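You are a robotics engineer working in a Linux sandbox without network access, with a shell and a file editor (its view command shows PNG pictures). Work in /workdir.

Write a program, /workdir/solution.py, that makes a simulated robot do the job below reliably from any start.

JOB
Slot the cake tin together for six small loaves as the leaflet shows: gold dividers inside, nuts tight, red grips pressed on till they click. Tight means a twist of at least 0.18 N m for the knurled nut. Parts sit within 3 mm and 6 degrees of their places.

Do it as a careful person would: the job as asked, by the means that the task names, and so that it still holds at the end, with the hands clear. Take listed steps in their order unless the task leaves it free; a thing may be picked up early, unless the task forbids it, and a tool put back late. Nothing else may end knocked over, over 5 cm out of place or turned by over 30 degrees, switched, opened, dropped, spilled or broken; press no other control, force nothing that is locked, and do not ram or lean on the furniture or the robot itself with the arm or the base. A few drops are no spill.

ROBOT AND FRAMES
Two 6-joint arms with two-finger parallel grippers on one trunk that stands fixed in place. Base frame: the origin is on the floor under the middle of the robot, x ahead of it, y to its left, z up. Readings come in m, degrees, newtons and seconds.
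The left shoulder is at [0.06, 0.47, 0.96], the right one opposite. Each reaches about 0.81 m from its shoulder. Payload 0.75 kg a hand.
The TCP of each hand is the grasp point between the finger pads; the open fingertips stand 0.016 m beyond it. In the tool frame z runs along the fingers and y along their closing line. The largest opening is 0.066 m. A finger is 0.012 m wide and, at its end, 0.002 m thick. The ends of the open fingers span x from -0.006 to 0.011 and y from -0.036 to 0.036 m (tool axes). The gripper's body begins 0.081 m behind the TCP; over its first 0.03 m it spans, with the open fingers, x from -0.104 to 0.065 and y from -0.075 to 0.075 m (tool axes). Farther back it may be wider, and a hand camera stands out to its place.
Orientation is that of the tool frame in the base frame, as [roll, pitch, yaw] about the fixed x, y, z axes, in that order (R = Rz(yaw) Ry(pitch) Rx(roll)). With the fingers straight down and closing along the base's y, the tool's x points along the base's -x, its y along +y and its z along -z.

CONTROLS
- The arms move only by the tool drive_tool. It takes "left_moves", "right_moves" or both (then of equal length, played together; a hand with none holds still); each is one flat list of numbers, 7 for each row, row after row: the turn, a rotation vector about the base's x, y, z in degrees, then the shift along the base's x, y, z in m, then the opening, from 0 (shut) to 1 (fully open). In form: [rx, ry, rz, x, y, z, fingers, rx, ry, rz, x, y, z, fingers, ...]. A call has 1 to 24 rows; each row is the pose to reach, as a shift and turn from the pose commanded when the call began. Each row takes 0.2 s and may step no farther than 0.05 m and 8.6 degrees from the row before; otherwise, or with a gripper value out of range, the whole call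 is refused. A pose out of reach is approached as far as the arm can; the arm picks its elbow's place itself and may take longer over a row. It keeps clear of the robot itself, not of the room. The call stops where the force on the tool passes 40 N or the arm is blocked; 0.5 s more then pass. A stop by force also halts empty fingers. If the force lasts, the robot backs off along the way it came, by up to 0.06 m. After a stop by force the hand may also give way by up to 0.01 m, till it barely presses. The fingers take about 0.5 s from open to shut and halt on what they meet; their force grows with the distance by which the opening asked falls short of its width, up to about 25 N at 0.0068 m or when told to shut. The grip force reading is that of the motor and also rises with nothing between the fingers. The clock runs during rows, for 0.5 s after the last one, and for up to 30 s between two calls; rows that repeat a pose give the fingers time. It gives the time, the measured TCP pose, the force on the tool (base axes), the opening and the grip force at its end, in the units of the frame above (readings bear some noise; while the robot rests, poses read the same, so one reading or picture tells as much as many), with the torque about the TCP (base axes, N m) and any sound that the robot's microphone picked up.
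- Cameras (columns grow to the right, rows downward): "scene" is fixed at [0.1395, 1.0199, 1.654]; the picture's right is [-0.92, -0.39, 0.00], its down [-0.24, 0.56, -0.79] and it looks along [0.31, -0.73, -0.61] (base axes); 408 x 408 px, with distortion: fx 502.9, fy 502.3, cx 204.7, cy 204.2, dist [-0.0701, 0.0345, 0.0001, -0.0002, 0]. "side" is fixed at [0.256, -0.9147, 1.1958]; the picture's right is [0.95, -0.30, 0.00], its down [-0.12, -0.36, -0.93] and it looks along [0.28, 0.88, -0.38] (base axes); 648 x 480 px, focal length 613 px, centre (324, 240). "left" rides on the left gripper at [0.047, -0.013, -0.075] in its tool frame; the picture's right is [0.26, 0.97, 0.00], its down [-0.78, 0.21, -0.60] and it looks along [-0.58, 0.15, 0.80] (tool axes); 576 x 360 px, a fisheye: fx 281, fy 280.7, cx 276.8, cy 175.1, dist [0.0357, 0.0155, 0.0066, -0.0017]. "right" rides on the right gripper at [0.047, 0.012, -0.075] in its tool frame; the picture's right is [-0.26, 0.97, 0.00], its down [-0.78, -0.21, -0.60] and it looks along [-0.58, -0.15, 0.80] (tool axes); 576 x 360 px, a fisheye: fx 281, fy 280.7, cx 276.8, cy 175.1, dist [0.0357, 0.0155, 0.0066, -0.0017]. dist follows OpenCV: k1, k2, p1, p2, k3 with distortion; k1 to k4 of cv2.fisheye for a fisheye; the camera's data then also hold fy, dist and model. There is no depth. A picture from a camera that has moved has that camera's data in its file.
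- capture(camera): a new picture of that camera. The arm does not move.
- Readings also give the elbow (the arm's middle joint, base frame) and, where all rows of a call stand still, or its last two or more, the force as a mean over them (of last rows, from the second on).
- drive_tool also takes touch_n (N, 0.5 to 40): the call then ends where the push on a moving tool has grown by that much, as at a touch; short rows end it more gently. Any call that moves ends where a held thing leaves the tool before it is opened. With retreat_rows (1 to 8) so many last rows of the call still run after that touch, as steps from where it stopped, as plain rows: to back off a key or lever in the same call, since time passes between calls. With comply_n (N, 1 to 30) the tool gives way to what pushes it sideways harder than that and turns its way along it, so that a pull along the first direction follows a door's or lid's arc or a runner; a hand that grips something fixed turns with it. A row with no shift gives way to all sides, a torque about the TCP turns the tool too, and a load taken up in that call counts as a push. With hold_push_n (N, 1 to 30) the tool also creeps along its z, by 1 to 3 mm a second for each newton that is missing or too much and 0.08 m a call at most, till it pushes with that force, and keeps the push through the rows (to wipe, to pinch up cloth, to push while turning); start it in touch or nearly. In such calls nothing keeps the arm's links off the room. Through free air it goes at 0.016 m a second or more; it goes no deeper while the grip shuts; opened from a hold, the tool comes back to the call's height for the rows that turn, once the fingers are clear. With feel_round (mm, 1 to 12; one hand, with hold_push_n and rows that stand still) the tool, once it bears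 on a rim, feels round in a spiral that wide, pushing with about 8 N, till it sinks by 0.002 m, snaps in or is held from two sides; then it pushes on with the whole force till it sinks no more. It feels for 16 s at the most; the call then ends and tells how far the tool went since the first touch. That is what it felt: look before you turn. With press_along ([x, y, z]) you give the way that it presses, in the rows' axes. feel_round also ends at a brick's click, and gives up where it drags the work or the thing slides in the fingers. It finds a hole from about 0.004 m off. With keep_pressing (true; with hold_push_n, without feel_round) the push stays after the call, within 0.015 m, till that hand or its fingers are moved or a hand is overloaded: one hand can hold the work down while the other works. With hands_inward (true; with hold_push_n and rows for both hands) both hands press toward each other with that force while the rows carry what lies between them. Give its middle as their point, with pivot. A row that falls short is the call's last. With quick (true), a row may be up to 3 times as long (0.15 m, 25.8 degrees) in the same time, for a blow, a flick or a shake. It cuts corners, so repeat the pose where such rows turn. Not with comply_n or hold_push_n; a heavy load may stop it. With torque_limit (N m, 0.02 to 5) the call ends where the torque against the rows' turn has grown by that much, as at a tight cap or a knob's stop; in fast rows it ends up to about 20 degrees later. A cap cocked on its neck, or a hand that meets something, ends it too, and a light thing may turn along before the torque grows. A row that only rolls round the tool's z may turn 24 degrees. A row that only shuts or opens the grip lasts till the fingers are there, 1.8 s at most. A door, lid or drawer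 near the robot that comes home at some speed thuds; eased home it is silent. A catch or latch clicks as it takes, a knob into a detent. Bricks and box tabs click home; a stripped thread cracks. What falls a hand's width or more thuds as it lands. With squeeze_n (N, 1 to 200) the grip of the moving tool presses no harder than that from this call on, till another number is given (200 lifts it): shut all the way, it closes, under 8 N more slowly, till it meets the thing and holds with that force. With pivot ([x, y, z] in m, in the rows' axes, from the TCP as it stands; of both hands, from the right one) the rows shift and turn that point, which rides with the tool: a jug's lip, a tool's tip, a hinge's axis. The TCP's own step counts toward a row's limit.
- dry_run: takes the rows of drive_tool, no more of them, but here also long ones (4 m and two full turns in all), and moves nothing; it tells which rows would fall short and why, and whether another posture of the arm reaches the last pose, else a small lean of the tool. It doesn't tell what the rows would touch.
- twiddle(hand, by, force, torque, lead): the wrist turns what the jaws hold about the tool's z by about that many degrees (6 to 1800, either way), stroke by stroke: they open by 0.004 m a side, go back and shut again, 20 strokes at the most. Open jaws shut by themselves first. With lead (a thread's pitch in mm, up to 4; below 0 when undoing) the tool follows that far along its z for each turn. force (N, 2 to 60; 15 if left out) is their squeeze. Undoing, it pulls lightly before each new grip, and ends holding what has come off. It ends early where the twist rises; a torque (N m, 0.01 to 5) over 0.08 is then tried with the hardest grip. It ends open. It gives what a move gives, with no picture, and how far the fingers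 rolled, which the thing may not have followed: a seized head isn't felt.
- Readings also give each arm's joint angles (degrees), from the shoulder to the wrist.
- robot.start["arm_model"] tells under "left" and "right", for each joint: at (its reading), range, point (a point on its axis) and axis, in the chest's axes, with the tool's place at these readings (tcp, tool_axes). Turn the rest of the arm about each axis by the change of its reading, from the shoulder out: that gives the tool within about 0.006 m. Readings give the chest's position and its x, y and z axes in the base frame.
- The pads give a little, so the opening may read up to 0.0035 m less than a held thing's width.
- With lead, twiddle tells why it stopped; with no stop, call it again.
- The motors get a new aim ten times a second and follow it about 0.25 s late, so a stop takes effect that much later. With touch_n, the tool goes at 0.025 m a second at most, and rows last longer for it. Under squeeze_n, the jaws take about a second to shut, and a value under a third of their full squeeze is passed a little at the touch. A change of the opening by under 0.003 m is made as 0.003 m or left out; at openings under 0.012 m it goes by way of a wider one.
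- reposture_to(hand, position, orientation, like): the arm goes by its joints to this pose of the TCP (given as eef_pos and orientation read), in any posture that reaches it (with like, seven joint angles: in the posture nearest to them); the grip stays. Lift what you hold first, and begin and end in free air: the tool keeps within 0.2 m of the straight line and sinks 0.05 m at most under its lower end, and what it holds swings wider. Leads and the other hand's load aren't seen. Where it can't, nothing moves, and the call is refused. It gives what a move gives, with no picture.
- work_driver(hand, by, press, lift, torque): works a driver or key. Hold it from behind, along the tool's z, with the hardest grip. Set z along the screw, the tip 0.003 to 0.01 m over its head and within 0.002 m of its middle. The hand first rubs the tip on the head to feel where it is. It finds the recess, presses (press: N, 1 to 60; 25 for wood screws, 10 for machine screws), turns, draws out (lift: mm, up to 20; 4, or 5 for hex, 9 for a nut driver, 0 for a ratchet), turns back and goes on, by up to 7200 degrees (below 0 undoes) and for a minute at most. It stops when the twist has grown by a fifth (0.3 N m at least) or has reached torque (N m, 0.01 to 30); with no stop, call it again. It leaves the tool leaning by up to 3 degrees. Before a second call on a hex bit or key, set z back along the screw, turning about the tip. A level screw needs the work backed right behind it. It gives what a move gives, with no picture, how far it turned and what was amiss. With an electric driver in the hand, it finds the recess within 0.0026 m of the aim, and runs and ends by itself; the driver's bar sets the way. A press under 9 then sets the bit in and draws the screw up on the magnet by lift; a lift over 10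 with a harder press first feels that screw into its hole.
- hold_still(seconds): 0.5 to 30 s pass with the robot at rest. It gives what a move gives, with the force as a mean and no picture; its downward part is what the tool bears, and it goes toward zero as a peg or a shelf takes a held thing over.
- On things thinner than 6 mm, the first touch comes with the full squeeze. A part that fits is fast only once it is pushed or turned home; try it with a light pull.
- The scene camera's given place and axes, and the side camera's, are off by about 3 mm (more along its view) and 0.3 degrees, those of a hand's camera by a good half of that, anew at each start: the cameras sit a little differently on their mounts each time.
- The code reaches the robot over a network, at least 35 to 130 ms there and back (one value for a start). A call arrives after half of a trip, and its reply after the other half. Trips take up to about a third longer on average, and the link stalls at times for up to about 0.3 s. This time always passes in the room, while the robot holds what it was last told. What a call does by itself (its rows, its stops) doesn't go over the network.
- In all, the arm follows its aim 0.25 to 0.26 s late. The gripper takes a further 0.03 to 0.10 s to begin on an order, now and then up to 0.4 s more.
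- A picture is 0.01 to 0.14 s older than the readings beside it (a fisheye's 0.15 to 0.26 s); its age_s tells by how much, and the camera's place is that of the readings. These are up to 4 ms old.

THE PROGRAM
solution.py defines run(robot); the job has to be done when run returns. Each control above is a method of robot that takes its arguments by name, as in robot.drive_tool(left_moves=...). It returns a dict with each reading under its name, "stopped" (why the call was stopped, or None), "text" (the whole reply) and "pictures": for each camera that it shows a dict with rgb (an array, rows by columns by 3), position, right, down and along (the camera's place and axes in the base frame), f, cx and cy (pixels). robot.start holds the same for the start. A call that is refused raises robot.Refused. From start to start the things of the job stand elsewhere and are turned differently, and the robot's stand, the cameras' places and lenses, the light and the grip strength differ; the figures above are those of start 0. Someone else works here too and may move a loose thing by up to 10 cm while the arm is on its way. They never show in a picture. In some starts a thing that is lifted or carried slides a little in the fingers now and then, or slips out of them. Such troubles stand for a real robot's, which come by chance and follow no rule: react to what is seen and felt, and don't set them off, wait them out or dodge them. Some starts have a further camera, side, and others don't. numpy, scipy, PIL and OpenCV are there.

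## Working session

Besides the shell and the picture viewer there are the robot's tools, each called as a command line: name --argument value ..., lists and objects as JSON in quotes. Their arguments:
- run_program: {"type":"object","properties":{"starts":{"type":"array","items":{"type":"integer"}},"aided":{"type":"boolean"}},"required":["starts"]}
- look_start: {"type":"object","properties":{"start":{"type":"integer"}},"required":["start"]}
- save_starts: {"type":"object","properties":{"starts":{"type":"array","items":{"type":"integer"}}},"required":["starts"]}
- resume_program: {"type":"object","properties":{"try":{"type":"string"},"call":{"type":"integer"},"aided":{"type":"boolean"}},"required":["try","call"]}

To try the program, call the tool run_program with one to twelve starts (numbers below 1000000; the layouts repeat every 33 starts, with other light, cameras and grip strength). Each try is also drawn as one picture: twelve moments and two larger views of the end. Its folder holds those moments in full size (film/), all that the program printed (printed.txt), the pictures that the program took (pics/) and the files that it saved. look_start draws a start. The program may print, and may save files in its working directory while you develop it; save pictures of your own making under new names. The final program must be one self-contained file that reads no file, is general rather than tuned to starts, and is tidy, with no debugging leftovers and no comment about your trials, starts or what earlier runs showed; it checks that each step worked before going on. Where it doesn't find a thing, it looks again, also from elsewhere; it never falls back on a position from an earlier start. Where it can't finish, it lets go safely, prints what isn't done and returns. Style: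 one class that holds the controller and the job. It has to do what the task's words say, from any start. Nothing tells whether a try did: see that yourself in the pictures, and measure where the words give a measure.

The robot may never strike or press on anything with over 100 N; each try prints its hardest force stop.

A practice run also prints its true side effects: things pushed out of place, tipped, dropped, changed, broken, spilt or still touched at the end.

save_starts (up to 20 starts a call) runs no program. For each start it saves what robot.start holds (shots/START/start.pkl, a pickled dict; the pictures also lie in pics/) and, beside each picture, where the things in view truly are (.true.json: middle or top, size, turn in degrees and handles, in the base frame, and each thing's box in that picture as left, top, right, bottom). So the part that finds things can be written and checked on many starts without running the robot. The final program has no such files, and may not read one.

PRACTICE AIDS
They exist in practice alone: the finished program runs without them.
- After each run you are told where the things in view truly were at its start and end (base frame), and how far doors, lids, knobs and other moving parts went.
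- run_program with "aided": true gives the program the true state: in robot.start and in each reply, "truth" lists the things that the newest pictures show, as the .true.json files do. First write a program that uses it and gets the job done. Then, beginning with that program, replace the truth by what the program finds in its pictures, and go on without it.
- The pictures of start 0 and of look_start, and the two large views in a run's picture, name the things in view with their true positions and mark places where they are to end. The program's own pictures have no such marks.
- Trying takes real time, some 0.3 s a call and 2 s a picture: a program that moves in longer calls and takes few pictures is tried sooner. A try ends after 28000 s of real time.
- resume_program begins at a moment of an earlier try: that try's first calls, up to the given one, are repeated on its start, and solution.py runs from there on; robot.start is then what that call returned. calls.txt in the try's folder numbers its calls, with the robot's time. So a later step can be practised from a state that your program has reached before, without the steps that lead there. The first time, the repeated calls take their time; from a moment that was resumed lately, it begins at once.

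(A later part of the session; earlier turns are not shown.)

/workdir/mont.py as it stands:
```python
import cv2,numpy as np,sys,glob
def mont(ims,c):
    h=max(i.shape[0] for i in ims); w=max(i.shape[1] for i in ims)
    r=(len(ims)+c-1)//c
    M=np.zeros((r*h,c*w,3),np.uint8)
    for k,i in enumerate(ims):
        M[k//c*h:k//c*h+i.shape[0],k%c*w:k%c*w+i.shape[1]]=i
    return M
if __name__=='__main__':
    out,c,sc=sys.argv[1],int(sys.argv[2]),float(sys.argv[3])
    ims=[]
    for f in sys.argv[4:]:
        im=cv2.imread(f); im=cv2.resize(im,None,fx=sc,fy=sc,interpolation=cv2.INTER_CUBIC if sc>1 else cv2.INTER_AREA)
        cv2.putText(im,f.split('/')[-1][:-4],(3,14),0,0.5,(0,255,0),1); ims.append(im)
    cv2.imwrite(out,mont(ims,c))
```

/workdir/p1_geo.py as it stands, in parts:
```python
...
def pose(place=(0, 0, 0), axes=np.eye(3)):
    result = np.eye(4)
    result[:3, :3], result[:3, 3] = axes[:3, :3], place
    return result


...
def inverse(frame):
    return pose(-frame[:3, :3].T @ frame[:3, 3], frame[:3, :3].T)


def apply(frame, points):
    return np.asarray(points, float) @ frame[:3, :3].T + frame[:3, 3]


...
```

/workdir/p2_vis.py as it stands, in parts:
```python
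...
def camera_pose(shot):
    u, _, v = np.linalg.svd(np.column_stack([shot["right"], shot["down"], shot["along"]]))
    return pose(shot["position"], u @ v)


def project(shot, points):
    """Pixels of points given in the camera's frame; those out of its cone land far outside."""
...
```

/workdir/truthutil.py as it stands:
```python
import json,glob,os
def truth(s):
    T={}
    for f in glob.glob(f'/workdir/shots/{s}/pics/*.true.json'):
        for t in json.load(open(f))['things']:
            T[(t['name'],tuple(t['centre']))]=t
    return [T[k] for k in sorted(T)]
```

run_program --starts '[0,3,5,7,8,9,12,13,16,19,22,31]' --aided true

```text
start 0: the program ran to its end; ended at 38 s after 38 calls; force stops 0; side effects: none; picture: runs/011_start0/film.png
truly, at the start (base frame, m): tin floor plate middle [0.54, -0.076, 0.782], turned -91.0 degrees; side wall middle [0.565, 0.23, 0.783], turned -90.0 degrees; side wall middle [0.675, 0.23, 0.783], turned -90.0 degrees; middle divider middle [0.62, 0.23, 0.783], turned -90.0 degrees; end wall middle [0.532, -0.271, 0.783], turned -1.0 degrees; end wall middle [0.529, -0.391, 0.783], turned -1.0 degrees; cross divider middle [0.531, -0.331, 0.783], turned -1.0 degrees; cross divider middle [0.528, -0.451, 0.783], turned -1.0 degrees; knurled nut middle [0.488, 0.23, 0.755], turned 71.0 degrees; knurled nut middle [0.477, 0.395, 0.747], turned 113.0 degrees; knurled nut middle [0.425, 0.197, 0.755], turned -90.0 degrees; knurled nut middle [0.438, 0.09, 0.754], turned -119.0 degrees; tin grip middle [0.372, 0.348, 0.752], turned -99.0 degrees; tin grip middle [0.493, 0.175, 0.759], turned -90.0 degrees; small wall stand middle [0.545, 0.23, 0.754], turned -90.0 degrees
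truly, at the end (base frame, m): tin floor plate middle [0.54, -0.076, 0.782], turned -91.0 degrees; side wall middle [0.565, 0.23, 0.783], turned -90.0 degrees; side wall middle [0.675, 0.23, 0.783], turned -90.0 degrees; middle divider middle [0.62, 0.23, 0.783], turned -90.0 degrees; end wall middle [0.532, -0.271, 0.783], turned -1.0 degrees; end wall middle [0.529, -0.391, 0.783], turned -1.0 degrees; cross divider middle [0.531, -0.331, 0.783], turned -1.0 degrees; cross divider middle [0.528, -0.451, 0.783], turned -1.0 degrees; knurled nut middle [0.488, 0.23, 0.755], turned 71.0 degrees; knurled nut middle [0.569, 0.402, 0.747], turned 106.0 degrees; knurled nut middle [0.425, 0.197, 0.755], turned -90.0 degrees; knurled nut middle [0.438, 0.09, 0.754], turned -119.0 degrees; tin grip middle [0.372, 0.348, 0.752], turned -99.0 degrees; tin grip middle [0.493, 0.175, 0.759], turned -90.0 degrees; small wall stand middle [0.545, 0.23, 0.754], turned -90.0 degrees; large wall stand middle [0.53, -0.361, 0.754], turned -91.0 degrees
[0.3339 0.251  1.087 ] [ 0.2797 -0.0685  1.0431] [-39.  -1.  86.  -0.  96. -39.] [61. 21. 65.  0. 96. 61.]
OUT OF REACH left [0.37 0.05 1.04] 0.9970399464556917

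start 3: the program ran to its end; ended at 38 s after 38 calls; force stops 0; side effects: none; picture: runs/011_start3/film.png
truly, at the start (base frame, m): tin floor plate middle [0.476, -0.025, 0.782], turned -87.0 degrees; side wall middle [0.515, 0.28, 0.783], turned -90.0 degrees; side wall middle [0.625, 0.28, 0.783], turned -90.0 degrees; middle divider middle [0.57, 0.28, 0.783], turned -90.0 degrees; end wall middle [0.505, -0.223, 0.783], turned -1.0 degrees; end wall middle [0.504, -0.343, 0.783], turned -1.0 degrees; cross divider middle [0.505, -0.283, 0.783], turned -1.0 degrees; cross divider middle [0.503, -0.403, 0.783], turned -1.0 degrees; knurled nut middle [0.518, 0.478, 0.747], turned 177.0 degrees; knurled nut middle [0.366, 0.464, 0.747], turned 74.0 degrees; knurled nut middle [0.375, 0.247, 0.755], turned -90.0 degrees; knurled nut middle [0.414, 0.154, 0.755], turned -114.0 degrees; tin grip middle [0.402, 0.405, 0.756], turned -54.0 degrees; tin grip middle [0.454, 0.206, 0.756], turned -32.0 degrees; small wall stand middle [0.495, 0.28, 0.754], turned -90.0 degrees
truly, at the end (base frame, m): tin floor plate middle [0.476, -0.025, 0.782], turned -87.0 degrees; side wall middle [0.515, 0.28, 0.783], turned -90.0 degrees; side wall middle [0.625, 0.28, 0.783], turned -90.0 degrees; middle divider middle [0.57, 0.28, 0.783], turned -90.0 degrees; end wall middle [0.505, -0.223, 0.783], turned -1.0 degrees; end wall middle [0.504, -0.343, 0.783], turned -1.0 degrees; cross divider middle [0.505, -0.283, 0.783], turned -1.0 degrees; cross divider middle [0.503, -0.403, 0.783], turned -1.0 degrees; knurled nut middle [0.518, 0.478, 0.747], turned 177.0 degrees; knurled nut middle [0.366, 0.464, 0.747], turned 74.0 degrees; knurled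 nut middle [0.375, 0.247, 0.755], turned -90.0 degrees; knurled nut middle [0.414, 0.154, 0.755], turned -114.0 degrees; tin grip middle [0.402, 0.405, 0.756], turned -54.0 degrees; tin grip middle [0.454, 0.206, 0.756], turned -32.0 degrees; small wall stand middle [0.495, 0.28, 0.754], turned -90.0 degrees; cake tin leaflet middle [0.797, 0.069, 0.873], turned -87.0 degrees
[0.3813 0.3272 1.016 ] [ 0.2812 -0.0584  1.0491] [-24.  -0.  99.  -0.  82. -24.] [62. 23. 60.  0. 98. 61.]
OUT OF REACH left [0.37 0.05 1.04] 0.9968369618541374

start 5: the program ran to its end; ended at 37 s after 38 calls; force stops 0; side effects: none; picture: runs/011_start5/film.png
truly, at the start (base frame, m): tin floor plate middle [0.566, -0.005, 0.782], turned -85.0 degrees; side wall middle [0.565, 0.28, 0.783], turned -90.0 degrees; side wall middle [0.675, 0.28, 0.783], turned -90.0 degrees; middle divider middle [0.62, 0.28, 0.783], turned -90.0 degrees; end wall middle [0.555, -0.236, 0.783], turned -8.0 degrees; end wall middle [0.539, -0.354, 0.783], turned -8.0 degrees; cross divider middle [0.547, -0.295, 0.783], turned -8.0 degrees; cross divider middle [0.531, -0.414, 0.783], turned -8.0 degrees; knurled nut middle [0.369, 0.281, 0.747], turned 112.0 degrees; knurled nut middle [0.533, 0.386, 0.755], turned 76.0 degrees; knurled nut middle [0.425, 0.247, 0.755], turned -90.0 degrees; knurled nut middle [0.41, 0.202, 0.755], turned 31.0 degrees; tin grip middle [0.433, 0.289, 0.756], turned -2.0 degrees; tin grip middle [0.479, 0.235, 0.756], turned -70.0 degrees; small wall stand middle [0.545, 0.28, 0.754], turned -90.0 degrees; large wall stand middle [0.543, -0.325, 0.754], turned -98.0 degrees
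truly, at the end (base frame, m): tin floor plate middle [0.566, -0.005, 0.782], turned -85.0 degrees; side wall middle [0.565, 0.28, 0.783], turned -90.0 degrees; side wall middle [0.675, 0.28, 0.783], turned -90.0 degrees; middle divider middle [0.62, 0.28, 0.783], turned -90.0 degrees; end wall middle [0.555, -0.236, 0.783], turned -8.0 degrees; end wall middle [0.539, -0.354, 0.783], turned -8.0 degrees; cross divider middle [0.547, -0.295, 0.783], turned -8.0 degrees; cross divider middle [0.531, -0.414, 0.783], turned -8.0 degrees; knurled nut middle [0.369, 0.281, 0.747], turned 112.0 degrees; knurled nut middle [0.533, 0.386, 0.755], turned 76.0 degrees; knurled nut middle [0.425, 0.247, 0.755], turned -90.0 degrees; knurled nut middle [0.41, 0.202, 0.755], turned 31.0 degrees; tin grip middle [0.433, 0.289, 0.756], turned -2.0 degrees; tin grip middle [0.479, 0.235, 0.756], turned -70.0 degrees; small wall stand middle [0.545, 0.28, 0.754], turned -90.0 degrees
[0.3855 0.2495 1.0079] [ 0.3418 -0.0857  1.0145] [-34.   8.  90.  -0.  83. -34.] [54. 25. 64. -0. 92. 53.]
OUT OF REACH left [0.37 0.05 1.04] 0.9972102750587581

start 7: the program ran to its end; ended at 39 s after 38 calls; force stops 0; side effects: none; picture: runs/011_start7/film.png
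truly, at the start (base frame, m): tin floor plate middle [0.441, -0.068, 0.782], turned 7.0 degrees; side wall middle [0.515, 0.23, 0.783], turned -90.0 degrees; side wall middle [0.625, 0.23, 0.783], turned -90.0 degrees; middle divider middle [0.57, 0.23, 0.783], turned -90.0 degrees; end wall middle [0.487, -0.283, 0.783], turned -4.0 degrees; end wall middle [0.478, -0.402, 0.783], turned -4.0 degrees; cross divider middle [0.482, -0.343, 0.783], turned -4.0 degrees; cross divider middle [0.474, -0.462, 0.783], turned -4.0 degrees; knurled nut middle [0.326, 0.314, 0.752], turned 159.0 degrees; knurled nut middle [0.501, 0.403, 0.747], turned 85.0 degrees; knurled nut middle [0.392, 0.189, 0.755], turned -95.0 degrees; knurled nut middle [0.456, 0.126, 0.755], turned 3.0 degrees; tin grip middle [0.345, 0.377, 0.752], turned 2.0 degrees; tin grip middle [0.429, 0.184, 0.756], turned -90.0 degrees; small wall stand middle [0.495, 0.23, 0.754], turned -90.0 degrees
truly, at the end (base frame, m): tin floor plate middle [0.441, -0.068, 0.782], turned 7.0 degrees; side wall middle [0.515, 0.23, 0.783], turned -90.0 degrees; side wall middle [0.625, 0.23, 0.783], turned -90.0 degrees; middle divider middle [0.57, 0.23, 0.783], turned -90.0 degrees; end wall middle [0.487, -0.283, 0.783], turned -4.0 degrees; end wall middle [0.478, -0.402, 0.783], turned -4.0 degrees; cross divider middle [0.482, -0.343, 0.783], turned -4.0 degrees; cross divider middle [0.474, -0.462, 0.783], turned -4.0 degrees; knurled nut middle [0.326, 0.314, 0.752], turned 159.0 degrees; knurled nut middle [0.501, 0.403, 0.747], turned 85.0 degrees; knurled nut middle [0.392, 0.189, 0.755], turned -95.0 degrees; knurled nut middle [0.456, 0.126, 0.755], turned 3.0 degrees; tin grip middle [0.345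, 0.377, 0.752], turned 2.0 degrees; tin grip middle [0.429, 0.184, 0.756], turned -90.0 degrees; small wall stand middle [0.495, 0.23, 0.754], turned -90.0 degrees; cake tin leaflet middle [0.773, -0.138, 0.873], turned -93.0 degrees
[0.3937 0.2378 1.0004] [ 0.2858 -0.0336  1.0525] [-35.  10.  88.  -0.  82. -35.] [ 63.  30.  48.   0. 103.  62.]
OUT OF REACH left [0.37 0.05 1.04] 0.9967247666949117

start 8: the program ran to its end; ended at 40 s after 38 calls; force stops 0; side effects: none; picture: runs/011_start8/film.png
truly, at the start (base frame, m): tin floor plate middle [0.596, -0.021, 0.782], turned -94.0 degrees; side wall middle [0.615, 0.28, 0.783], turned -90.0 degrees; side wall middle [0.725, 0.28, 0.783], turned -90.0 degrees; middle divider middle [0.67, 0.28, 0.783], turned -90.0 degrees; end wall middle [0.608, -0.221, 0.783], turned 1.0 degrees; end wall middle [0.61, -0.341, 0.783], turned 1.0 degrees; cross divider middle [0.609, -0.281, 0.783], turned 1.0 degrees; cross divider middle [0.611, -0.401, 0.783], turned 1.0 degrees; knurled nut middle [0.424, 0.398, 0.752], turned 73.0 degrees; knurled nut middle [0.612, 0.436, 0.747], turned 4.0 degrees; knurled nut middle [0.489, 0.237, 0.755], turned -73.0 degrees; knurled nut middle [0.431, 0.18, 0.754], turned 2.0 degrees; tin grip middle [0.508, 0.337, 0.756], turned 36.0 degrees; tin grip middle [0.543, 0.225, 0.759], turned -90.0 degrees
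truly, at the end (base frame, m): tin floor plate middle [0.596, -0.021, 0.782], turned -94.0 degrees; side wall middle [0.615, 0.28, 0.783], turned -90.0 degrees; side wall middle [0.725, 0.28, 0.783], turned -90.0 degrees; middle divider middle [0.67, 0.28, 0.783], turned -90.0 degrees; end wall middle [0.608, -0.221, 0.783], turned 1.0 degrees; end wall middle [0.61, -0.341, 0.783], turned 1.0 degrees; cross divider middle [0.609, -0.281, 0.783], turned 1.0 degrees; cross divider middle [0.611, -0.401, 0.783], turned 1.0 degrees; knurled nut middle [0.424, 0.398, 0.752], turned 73.0 degrees; knurled nut middle [0.612, 0.436, 0.747], turned 4.0 degrees; knurled nut middle [0.489, 0.237, 0.755], turned -73.0 degrees; knurled nut middle [0.431, 0.18, 0.754], turned 2.0 degrees; tin grip middle [0.508, 0.337, 0.756], turned 36.0 degrees; tin grip middle [0.543, 0.225, 0.759], turned -90.0 degrees; small wall stand middle [0.595, 0.28, 0.754], turned -90.0 degrees
[0.3084 0.1736 1.0883] [ 0.3678 -0.6588  0.964 ] [-50.   6.  77.   0.  98. -50.] [-31.   4. 104.  -0.  74. -31.]
OUT OF REACH left [0.37 0.05 1.04] 0.9967653669391296

start 9: the program ran to its end; ended at 37 s after 38 calls; force stops 0; side effects: none; picture: runs/011_start9/film.png
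truly, at the start (base frame, m): tin floor plate middle [0.442, -0.07, 0.782], turned 83.0 degrees; side wall middle [0.515, 0.23, 0.783], turned -90.0 degrees; side wall middle [0.625, 0.23, 0.783], turned -90.0 degrees; middle divider middle [0.57, 0.23, 0.783], turned -90.0 degrees; end wall middle [0.486, -0.276, 0.783], turned 1.0 degrees; end wall middle [0.489, -0.396, 0.783], turned 1.0 degrees; cross divider middle [0.487, -0.336, 0.783], turned 1.0 degrees; cross divider middle [0.49, -0.455, 0.783], turned 1.0 degrees; knurled nut middle [0.341, 0.329, 0.755], turned -114.0 degrees; knurled nut middle [0.457, 0.346, 0.755], turned 55.0 degrees; knurled nut middle [0.353, 0.168, 0.755], turned -33.0 degrees; knurled nut middle [0.395, 0.089, 0.753], turned 1.0 degrees; tin grip middle [0.393, 0.427, 0.748], turned -81.0 degrees; tin grip middle [0.443, 0.175, 0.759], turned -90.0 degrees; small wall stand middle [0.495, 0.23, 0.754], turned -90.0 degrees; checked tea towel middle [0.707, 0.474, 0.762], its own corners [[0.624, 0.546, 0.745], [0.624, 0.413, 0.745], [0.78, 0.406, 0.78], [0.75, 0.546, 0.746]], 21% lying open
truly, at the end (base frame, m): tin floor plate middle [0.442, -0.07, 0.782], turned 83.0 degrees; side wall middle [0.515, 0.23, 0.783], turned -90.0 degrees; side wall middle [0.625, 0.23, 0.783], turned -90.0 degrees; middle divider middle [0.57, 0.23, 0.783], turned -90.0 degrees; end wall middle [0.486, -0.276, 0.783], turned 1.0 degrees; end wall middle [0.489, -0.396, 0.783], turned 1.0 degrees; cross divider middle [0.487, -0.336, 0.783], turned 1.0 degrees; cross divider middle [0.49, -0.455, 0.783], turned 1.0 degrees; knurled nut middle [0.341, 0.329, 0.755], turned -114.0 degrees; knurled nut middle [0.457, 0.346, 0.755], turned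 55.0 degrees; knurled nut middle [0.353, 0.168, 0.755], turned -33.0 degrees; knurled nut middle [0.395, 0.089, 0.753], turned 1.0 degrees; tin grip middle [0.393, 0.427, 0.748], turned -81.0 degrees; tin grip middle [0.443, 0.175, 0.759], turned -90.0 degrees; small wall stand middle [0.495, 0.23, 0.754], turned -90.0 degrees; large wall stand middle [0.488, -0.366, 0.754], turned -89.0 degrees
[0.4412 0.3004 0.9969] [ 0.3475 -0.0547  0.9733] [-24.  13.  86.   0.  83. -24.] [55. 32. 60. -0. 89. 55.]
OUT OF REACH left [0.37 0.05 1.04] 0.997289026438988

start 12: the program ran to its end; ended at 40 s after 38 calls; force stops 0; side effects: none; picture: runs/011_start12/film.png
truly, at the start (base frame, m): tin floor plate middle [0.523, -0.067, 0.782], turned 177.0 degrees; side wall middle [0.515, 0.23, 0.783], turned -90.0 degrees; side wall middle [0.625, 0.23, 0.783], turned -90.0 degrees; middle divider middle [0.57, 0.23, 0.783], turned -90.0 degrees; end wall middle [0.496, -0.276, 0.783], turned -3.0 degrees; end wall middle [0.489, -0.396, 0.783], turned -3.0 degrees; cross divider middle [0.492, -0.336, 0.783], turned -3.0 degrees; cross divider middle [0.486, -0.456, 0.783], turned -3.0 degrees; knurled nut middle [0.329, 0.308, 0.753], turned -64.0 degrees; knurled nut middle [0.396, 0.382, 0.747], turned 129.0 degrees; knurled nut middle [0.351, 0.191, 0.755], turned 167.0 degrees; knurled nut middle [0.411, 0.154, 0.755], turned -5.0 degrees; tin grip middle [0.535, 0.387, 0.751], turned 177.0 degrees; tin grip middle [0.464, 0.159, 0.756], turned 16.0 degrees; small wall stand middle [0.495, 0.23, 0.754], turned -90.0 degrees
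truly, at the end (base frame, m): tin floor plate middle [0.523, -0.067, 0.782], turned 177.0 degrees; side wall middle [0.515, 0.23, 0.783], turned -90.0 degrees; side wall middle [0.625, 0.23, 0.783], turned -90.0 degrees; middle divider middle [0.57, 0.23, 0.783], turned -90.0 degrees; end wall middle [0.496, -0.276, 0.783], turned -3.0 degrees; end wall middle [0.489, -0.396, 0.783], turned -3.0 degrees; cross divider middle [0.492, -0.336, 0.783], turned -3.0 degrees; cross divider middle [0.486, -0.456, 0.783], turned -3.0 degrees; knurled nut middle [0.329, 0.308, 0.753], turned -64.0 degrees; knurled nut middle [0.396, 0.382, 0.747], turned 129.0 degrees; knurled nut middle [0.351, 0.191, 0.755], turned 167.0 degrees; knurled nut middle [0.411, 0.154, 0.755], turned -5.0 degrees; tin grip middle [0.535, 0.387, 0.751], turned 177.0 degrees; tin grip middle [0.464, 0.159, 0.756], turned 16.0 degrees; small wall stand middle [0.495, 0.23, 0.754], turned -90.0 degrees; large wall stand middle [0.491, -0.366, 0.754], turned -93.0 degrees
[0.3284 0.2581 1.0476] [ 0.2837 -0.0503  1.0609] [-38.  -3.  96.   0.  88. -38.] [ 62.  26.  53.   0. 102.  62.]
OUT OF REACH left [0.37 0.05 1.04] 0.9970769399491777

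start 13: the program ran to its end; ended at 39 s after 38 calls; force stops 0; side effects: none; picture: runs/011_start13/film.png
truly, at the start (base frame, m): tin floor plate middle [0.584, -0.109, 0.782], turned -92.0 degrees; side wall middle [0.615, 0.18, 0.783], turned -90.0 degrees; side wall middle [0.725, 0.18, 0.783], turned -90.0 degrees; middle divider middle [0.67, 0.18, 0.783], turned -90.0 degrees; end wall middle [0.593, -0.327, 0.783], turned -4.0 degrees; end wall middle [0.585, -0.446, 0.783], turned -4.0 degrees; cross divider middle [0.589, -0.386, 0.783], turned -4.0 degrees; cross divider middle [0.581, -0.506, 0.783], turned -4.0 degrees; knurled nut middle [0.451, 0.283, 0.755], turned -177.0 degrees; knurled nut middle [0.553, 0.247, 0.755], turned -115.0 degrees; knurled nut middle [0.45, 0.111, 0.755], turned -3.0 degrees; knurled nut middle [0.507, 0.052, 0.755], turned -119.0 degrees; tin grip middle [0.48, 0.345, 0.748], turned 62.0 degrees; tin grip middle [0.543, 0.125, 0.759], turned -90.0 degrees; large wall stand middle [0.587, -0.416, 0.754], turned -94.0 degrees; small wall stand middle [0.595, 0.18, 0.754], turned -90.0 degrees
truly, at the end (base frame, m): tin floor plate middle [0.584, -0.109, 0.782], turned -92.0 degrees; side wall middle [0.615, 0.18, 0.783], turned -90.0 degrees; side wall middle [0.725, 0.18, 0.783], turned -90.0 degrees; middle divider middle [0.67, 0.18, 0.783], turned -90.0 degrees; end wall middle [0.593, -0.327, 0.783], turned -4.0 degrees; end wall middle [0.585, -0.446, 0.783], turned -4.0 degrees; cross divider middle [0.589, -0.386, 0.783], turned -4.0 degrees; cross divider middle [0.581, -0.506, 0.783], turned -4.0 degrees; knurled nut middle [0.451, 0.283, 0.755], turned -177.0 degrees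; knurled nut middle [0.553, 0.247, 0.755], turned -115.0 degrees; knurled nut middle [0.45, 0.111, 0.755], turned -3.0 degrees; knurled nut middle [0.507, 0.052, 0.755], turned -119.0 degrees; tin grip middle [0.48, 0.345, 0.748], turned 62.0 degrees; tin grip middle [0.543, 0.125, 0.759], turned -90.0 degrees; small wall stand middle [0.595, 0.18, 0.754], turned -90.0 degrees; cake tin leaflet middle [0.882, -0.044, 0.873], turned -91.0 degrees
[0.3125 0.7296 1.0254] [ 0.3943 -0.1343  0.9734] [46.  2. 94.  0. 85. 46.] [45. 25. 72.  0. 84. 45.]
OUT OF REACH left [0.37 0.05 1.04] 0.9971349984429749

start 16: the program ran to its end; ended at 37 s after 38 calls; force stops 0; side effects: none; picture: runs/011_start16/film.png
truly, at the start (base frame, m): tin floor plate middle [0.544, 0.035, 0.782], turned -97.0 degrees; side wall middle [0.565, 0.33, 0.783], turned -90.0 degrees; side wall middle [0.675, 0.33, 0.783], turned -90.0 degrees; middle divider middle [0.62, 0.33, 0.783], turned -90.0 degrees; end wall middle [0.549, -0.175, 0.783], turned -2.0 degrees; end wall middle [0.545, -0.295, 0.783], turned -2.0 degrees; cross divider middle [0.547, -0.235, 0.783], turned -2.0 degrees; cross divider middle [0.543, -0.355, 0.783], turned -2.0 degrees; knurled nut middle [0.511, 0.353, 0.755], turned -176.0 degrees; knurled nut middle [0.41, 0.513, 0.747], turned 116.0 degrees; knurled nut middle [0.425, 0.297, 0.755], turned -90.0 degrees; knurled nut middle [0.38, 0.237, 0.754], turned 138.0 degrees; tin grip middle [0.366, 0.382, 0.748], turned -111.0 degrees; tin grip middle [0.493, 0.275, 0.759], turned -90.0 degrees; small wall stand middle [0.545, 0.33, 0.754], turned -90.0 degrees; large wall stand middle [0.546, -0.265, 0.754], turned -92.0 degrees
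truly, at the end (base frame, m): tin floor plate middle [0.544, 0.035, 0.782], turned -97.0 degrees; side wall middle [0.565, 0.33, 0.783], turned -90.0 degrees; side wall middle [0.675, 0.33, 0.783], turned -90.0 degrees; middle divider middle [0.62, 0.33, 0.783], turned -90.0 degrees; end wall middle [0.549, -0.175, 0.783], turned -2.0 degrees; end wall middle [0.545, -0.295, 0.783], turned -2.0 degrees; cross divider middle [0.547, -0.235, 0.783], turned -2.0 degrees; cross divider middle [0.543, -0.355, 0.783], turned -2.0 degrees; knurled nut middle [0.511, 0.353, 0.755], turned -176.0 degrees; knurled nut middle [0.41, 0.513, 0.747], turned 116.0 degrees; knurled nut middle [0.425, 0.297, 0.755], turned -90.0 degrees; knurled nut middle [0.38, 0.237, 0.754], turned 138.0 degrees; tin grip middle [0.366, 0.382, 0.748], turned -111.0 degrees; tin grip middle [0.493, 0.275, 0.759], turned -90.0 degrees; small wall stand middle [0.545, 0.33, 0.754], turned -90.0 degrees
[0.3624 0.275  1.0256] [ 0.3516 -0.0154  0.9717] [-33.   1.  95.  -0.  84. -33.] [57. 42. 43.  0. 96. 57.]
OUT OF REACH left [0.37 0.05 1.04] 0.9969502958107768

start 19: the program ran to its end; ended at 42 s after 38 calls; force stops 0; side effects: none; picture: runs/011_start19/film.png
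truly, at the start (base frame, m): tin floor plate middle [0.577, -0.008, 0.782], turned -95.0 degrees; side wall middle [0.615, 0.28, 0.783], turned -90.0 degrees; side wall middle [0.725, 0.28, 0.783], turned -90.0 degrees; middle divider middle [0.67, 0.28, 0.783], turned -90.0 degrees; end wall middle [0.571, -0.23, 0.783], turned 11.0 degrees; end wall middle [0.593, -0.348, 0.783], turned 11.0 degrees; cross divider middle [0.582, -0.289, 0.783], turned 11.0 degrees; cross divider middle [0.604, -0.407, 0.783], turned 11.0 degrees; knurled nut middle [0.533, 0.488, 0.747], turned 63.0 degrees; knurled nut middle [0.565, 0.329, 0.755], turned -70.0 degrees; knurled nut middle [0.475, 0.247, 0.755], turned -90.0 degrees; knurled nut middle [0.427, 0.189, 0.752], turned 109.0 degrees; tin grip middle [0.575, 0.397, 0.756], turned -84.0 degrees; tin grip middle [0.55, 0.234, 0.756], turned -139.0 degrees; small wall stand middle [0.595, 0.28, 0.754], turned -90.0 degrees
truly, at the end (base frame, m): tin floor plate middle [0.577, -0.008, 0.782], turned -95.0 degrees; side wall middle [0.615, 0.28, 0.783], turned -90.0 degrees; side wall middle [0.725, 0.28, 0.783], turned -90.0 degrees; middle divider middle [0.67, 0.28, 0.783], turned -90.0 degrees; end wall middle [0.571, -0.23, 0.783], turned 11.0 degrees; end wall middle [0.593, -0.348, 0.783], turned 11.0 degrees; cross divider middle [0.582, -0.289, 0.783], turned 11.0 degrees; cross divider middle [0.604, -0.407, 0.783], turned 11.0 degrees; knurled nut middle [0.533, 0.488, 0.747], turned 63.0 degrees; knurled nut middle [0.565, 0.329, 0.755], turned -70.0 degrees; knurled nut middle [0.475, 0.247, 0.755], turned -90.0 degrees; knurled nut middle [0.427, 0.189, 0.752], turned 109.0 degrees; tin grip middle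 [0.575, 0.397, 0.756], turned -84.0 degrees; tin grip middle [0.55, 0.234, 0.756], turned -139.0 degrees; small wall stand middle [0.595, 0.28, 0.754], turned -90.0 degrees
[0.3613 0.2099 1.0451] [ 0.3674 -0.6599  0.9635] [-41.   8.  83.   0.  90. -41.] [-32.   4. 104.   0.  74. -32.]
OUT OF REACH left [0.37 0.05 1.04] 0.9970063109451922

start 22: the program ran to its end; ended at 37 s after 38 calls; force stops 0; side effects: none; picture: runs/011_start22/film.png
truly, at the start (base frame, m): tin floor plate middle [0.568, -0.127, 0.782], turned -89.0 degrees; side wall middle [0.565, 0.18, 0.783], turned -90.0 degrees; side wall middle [0.675, 0.18, 0.783], turned -90.0 degrees; middle divider middle [0.62, 0.18, 0.783], turned -90.0 degrees; end wall middle [0.54, -0.326, 0.783], turned 4.0 degrees; end wall middle [0.548, -0.446, 0.783], turned 4.0 degrees; cross divider middle [0.544, -0.386, 0.783], turned 4.0 degrees; cross divider middle [0.552, -0.506, 0.783], turned 4.0 degrees; knurled nut middle [0.412, 0.343, 0.747], turned -62.0 degrees; knurled nut middle [0.428, 0.249, 0.755], turned -130.0 degrees; knurled nut middle [0.425, 0.147, 0.755], turned -90.0 degrees; knurled nut middle [0.447, 0.034, 0.752], turned 18.0 degrees; tin grip middle [0.51, 0.296, 0.756], turned 53.0 degrees; tin grip middle [0.513, 0.146, 0.756], turned 25.0 degrees; small wall stand middle [0.545, 0.18, 0.754], turned -90.0 degrees
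truly, at the end (base frame, m): tin floor plate middle [0.568, -0.127, 0.782], turned -89.0 degrees; side wall middle [0.565, 0.18, 0.783], turned -90.0 degrees; side wall middle [0.675, 0.18, 0.783], turned -90.0 degrees; middle divider middle [0.62, 0.18, 0.783], turned -90.0 degrees; end wall middle [0.54, -0.326, 0.783], turned 4.0 degrees; end wall middle [0.548, -0.446, 0.783], turned 4.0 degrees; cross divider middle [0.544, -0.386, 0.783], turned 4.0 degrees; cross divider middle [0.552, -0.506, 0.783], turned 4.0 degrees; knurled nut middle [0.412, 0.343, 0.747], turned -62.0 degrees; knurled nut middle [0.428, 0.249, 0.755], turned -130.0 degrees; knurled nut middle [0.425, 0.147, 0.755], turned -90.0 degrees; knurled nut middle [0.447, 0.034, 0.752], turned 18.0 degrees; tin grip middle [0.51, 0.296, 0.756], turned 53.0 degrees; tin grip middle [0.513, 0.146, 0.756], turned 25.0 degrees; small wall stand middle [0.545, 0.18, 0.754], turned -90.0 degrees; cake tin leaflet middle [0.84, -0.027, 0.873], turned -84.0 degrees
[0.3177 0.1539 1.0633] [ 0.3144 -0.1603  1.0813] [-51.  10.  76.  -0.  94. -51.] [51.  9. 74. -0. 97. 50.]
OUT OF REACH left [0.37 0.05 1.04] 0.9970110814077835

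start 31: the program ran to its end; ended at 37 s after 38 calls; force stops 0; side effects: none; picture: runs/011_start31/film.png
truly, at the start (base frame, m): tin floor plate middle [0.382, -0.068, 0.782], turned 172.0 degrees; side wall middle [0.465, 0.23, 0.783], turned -90.0 degrees; side wall middle [0.575, 0.23, 0.783], turned -90.0 degrees; middle divider middle [0.52, 0.23, 0.783], turned -90.0 degrees; end wall middle [0.435, -0.269, 0.783], turned 0.0 degrees; end wall middle [0.435, -0.389, 0.783], turned 0.0 degrees; cross divider middle [0.435, -0.329, 0.783], turned 0.0 degrees; cross divider middle [0.435, -0.449, 0.783], turned 0.0 degrees; knurled nut middle [0.302, 0.342, 0.755], turned -117.0 degrees; knurled nut middle [0.324, 0.444, 0.747], turned 153.0 degrees; knurled nut middle [0.325, 0.197, 0.755], turned -90.0 degrees; knurled nut middle [0.276, 0.124, 0.752], turned 3.0 degrees; tin grip middle [0.455, 0.386, 0.752], turned -35.0 degrees; tin grip middle [0.381, 0.195, 0.756], turned -35.0 degrees; small wall stand middle [0.445, 0.23, 0.754], turned -90.0 degrees; large wall stand middle [0.435, -0.359, 0.754], turned -90.0 degrees
truly, at the end (base frame, m): tin floor plate middle [0.382, -0.068, 0.782], turned 172.0 degrees; side wall middle [0.465, 0.23, 0.783], turned -90.0 degrees; side wall middle [0.575, 0.23, 0.783], turned -90.0 degrees; middle divider middle [0.52, 0.23, 0.783], turned -90.0 degrees; end wall middle [0.435, -0.269, 0.783], turned 0.0 degrees; end wall middle [0.435, -0.389, 0.783], turned 0.0 degrees; cross divider middle [0.435, -0.329, 0.783], turned 0.0 degrees; cross divider middle [0.435, -0.449, 0.783], turned 0.0 degrees; knurled nut middle [0.302, 0.342, 0.755], turned -117.0 degrees;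 knurled nut middle [0.324, 0.444, 0.747], turned 153.0 degrees; knurled nut middle [0.325, 0.197, 0.755], turned -90.0 degrees; knurled nut middle [0.276, 0.124, 0.752], turned 3.0 degrees; tin grip middle [0.455, 0.386, 0.752], turned -35.0 degrees; tin grip middle [0.381, 0.195, 0.756], turned -35.0 degrees; small wall stand middle [0.445, 0.23, 0.754], turned -90.0 degrees; large wall stand middle [0.435, -0.359, 0.754], turned -90.0 degrees
[0.3021 0.1833 1.0712] [ 0.3519 -0.0255  1.0143] [-50.   4.  83.  -0.  94. -50.] [ 57.  41.  35.   0. 104.  56.]
OUT OF REACH left [0.37 0.05 1.04] 0.9971415846293068
```

```bash
cd /workdir; cat runs/011_*/printed.txt | cut -c1-200; du -sh runs; df -h /workdir | tail -1
```

```text
[0.3339 0.251  1.087 ] [ 0.2797 -0.0685  1.0431] [-39.  -1.  86.  -0.  96. -39.] [61. 21. 65.  0. 96. 61.]
OUT OF REACH left [0.37 0.05 1.04] 0.9970399464556917
[0.3284 0.2581 1.0476] [ 0.2837 -0.0503  1.0609] [-38.  -3.  96.   0.  88. -38.] [ 62.  26.  53.   0. 102.  62.]
OUT OF REACH left [0.37 0.05 1.04] 0.9970769399491777
[0.3125 0.7296 1.0254] [ 0.3943 -0.1343  0.9734] [46.  2. 94.  0. 85. 46.] [45. 25. 72.  0. 84. 45.]
OUT OF REACH left [0.37 0.05 1.04] 0.9971349984429749
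[0.3624 0.275  1.0256] [ 0.3516 -0.0154  0.9717] [-33.   1.  95.  -0.  84. -33.] [57. 42. 43.  0. 96. 57.]
OUT OF REACH left [0.37 0.05 1.04] 0.9969502958107768
[0.3613 0.2099 1.0451] [ 0.3674 -0.6599  0.9635] [-41.   8.  83.   0.  90. -41.] [-32.   4. 104.   0.  74. -32.]
OUT OF REACH left [0.37 0.05 1.04] 0.9970063109451922
[0.3177 0.1539 1.0633] [ 0.3144 -0.1603  1.0813] [-51.  10.  76.  -0.  94. -51.] [51.  9. 74. -0. 97. 50.]
OUT OF REACH left [0.37 0.05 1.04] 0.9970110814077835
[0.3813 0.3272 1.016 ] [ 0.2812 -0.0584  1.0491] [-24.  -0.  99.  -0.  82. -24.] [62. 23. 60.  0. 98. 61.]
OUT OF REACH left [0.37 0.05 1.04] 0.9968369618541374
[0.3021 0.1833 1.0712] [ 0.3519 -0.0255  1.0143] [-50.   4.  83.  -0.  94. -50.] [ 57.  41.  35.   0. 104.  56.]
OUT OF REACH left [0.37 0.05 1.04] 0.9971415846293068
[0.3855 0.2495 1.0079] [ 0.3418 -0.0857  1.0145] [-34.   8.  90.  -0.  83. -34.] [54. 25. 64. -0. 92. 53.]
OUT OF REACH left [0.37 0.05 1.04] 0.9972102750587581
[0.3937 0.2378 1.0004] [ 0.2858 -0.0336  1.0525] [-35.  10.  88.  -0.  82. -35.] [ 63.  30.  48.   0. 103.  62.]
OUT OF REACH left [0.37 0.05 1.04] 0.9967247666949117
[0.3084 0.1736 1.0883] [ 0.3678 -0.6588  0.964 ] [-50.   6.  77.   0.  98. -50.] [-31.   4. 104.  -0.  74. -31.]
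OUT OF REACH left [0.37 0.05 1.04] 0.9967653669391296
[0.4412 0.3004 0.9969] [ 0.3475 -0.0547  0.9733] [-24.  13.  86.   0.  83. -24.] [55. 32. 60. -0. 89. 55.]
OUT OF REACH left [0.37 0.05 1.04] 0.997289026438988
552M	runs
/dev/vda        252G  2.1G   80G   3% /
```

```bash
cd /workdir
cat > data.py <<'EOF'
from dev import *
S11=[0,3,5,7,8,9,12,13,16,19,22,31]
def load(run,s):
    L=pickle.load(open(f'/workdir/runs/{run}_start{s}/log.pkl','rb'))
    pics=[Record(cam=e[1],shot=e[2],arms=e[3],truth=e[4]) for e in L['log'] if e[0]=='pic']
    known=[e[1] for e in L['log'] if e[0]=='known']
    return Record(start=L['start'],pics=pics,known=known[0] if known else None,log=L['log'])
EOF
python3 - <<'EOF'
from data import *
ims=[];nuts=[]
for s in S11:
    D=load('011',s)
    things=sorted([t for t in D.known if t['name'] in('knurled nut','tin grip')],key=lambda t:-t['centre'][1])
    cl=D.pics[-2*len(things):]
    for i,t in enumerate(things):
        for p in cl[2*i:2*i+2]:
            px=project(p.shot,apply(inverse(camera_pose(p.shot)),t['centre'])); r=62 if t['name']=='tin grip' else 42
            im=cv2.getRectSubPix(p.shot['rgb'][...,::-1].copy(),(2*r,2*r),tuple(map(float,px)))
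            im=cv2.resize(im,(200,200) if r>50 else (125,125),interpolation=cv2.INTER_CUBIC)
            cv2.putText(im,'%d t%d'%(s,t['tilt']),(2,12),0,.4,(255,0,0))
            (ims if r>50 else nuts).append(im)
        if t['name']=='tin grip': print(s,t['size'],t['tilt'],t['foot_top_z'],end=' | ')
cv2.imwrite('v/a.png',np.vstack([np.hstack(ims[i:i+8]) for i in range(0,48,8)]))
cv2.imwrite('v/b.png',np.vstack([np.hstack(nuts[i:i+12]) for i in range(0,96,12)]))
EOF
```

```text
0 [0.044, 0.016, 0.023] 115 [0.74, 0.764] | 0 [0.044, 0.016, 0.023] 0 [0.748, 0.771] | 3 [0.044, 0.016, 0.023] 90 [0.748, 0.764] | 3 [0.044, 0.016, 0.023] 90 [0.748, 0.764] | 5 [0.044, 0.016, 0.023] 90 [0.748, 0.764] | 5 [0.044, 0.016, 0.023] 90 [0.748, 0.764] | 7 [0.044, 0.016, 0.023] 68 [0.74, 0.764] | 7 [0.044, 0.016, 0.023] 90 [0.748, 0.764] | 8 [0.044, 0.016, 0.023] 90 [0.748, 0.764] | 8 [0.044, 0.016, 0.023] 0 [0.748, 0.771] | 9 [0.044, 0.016, 0.023] 90 [0.74, 0.756] | 9 [0.044, 0.016, 0.023] 0 [0.748, 0.771] | 12 [0.044, 0.016, 0.023] 180 [0.74, 0.763] | 12 [0.044, 0.016, 0.023] 90 [0.748, 0.764] | 13 [0.044, 0.016, 0.023] 90 [0.74, 0.756] | 13 [0.044, 0.016, 0.023] 0 [0.748, 0.771] | 16 [0.044, 0.016, 0.023] 90 [0.74, 0.756] | 16 [0.044, 0.016, 0.023] 0 [0.748, 0.771] | 19 [0.044, 0.016, 0.023] 90 [0.748, 0.764] | 19 [0.044, 0.016, 0.023] 90 [0.748, 0.764] | 22 [0.044, 0.016, 0.023] 90 [0.748, 0.764] | 22 [0.044, 0.016, 0.023] 90 [0.748, 0.764] | 31 [0.044, 0.016, 0.023] 81 [0.74, 0.764] | 31 [0.044, 0.016, 0.023] 90 [0.748, 0.764] | 
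```

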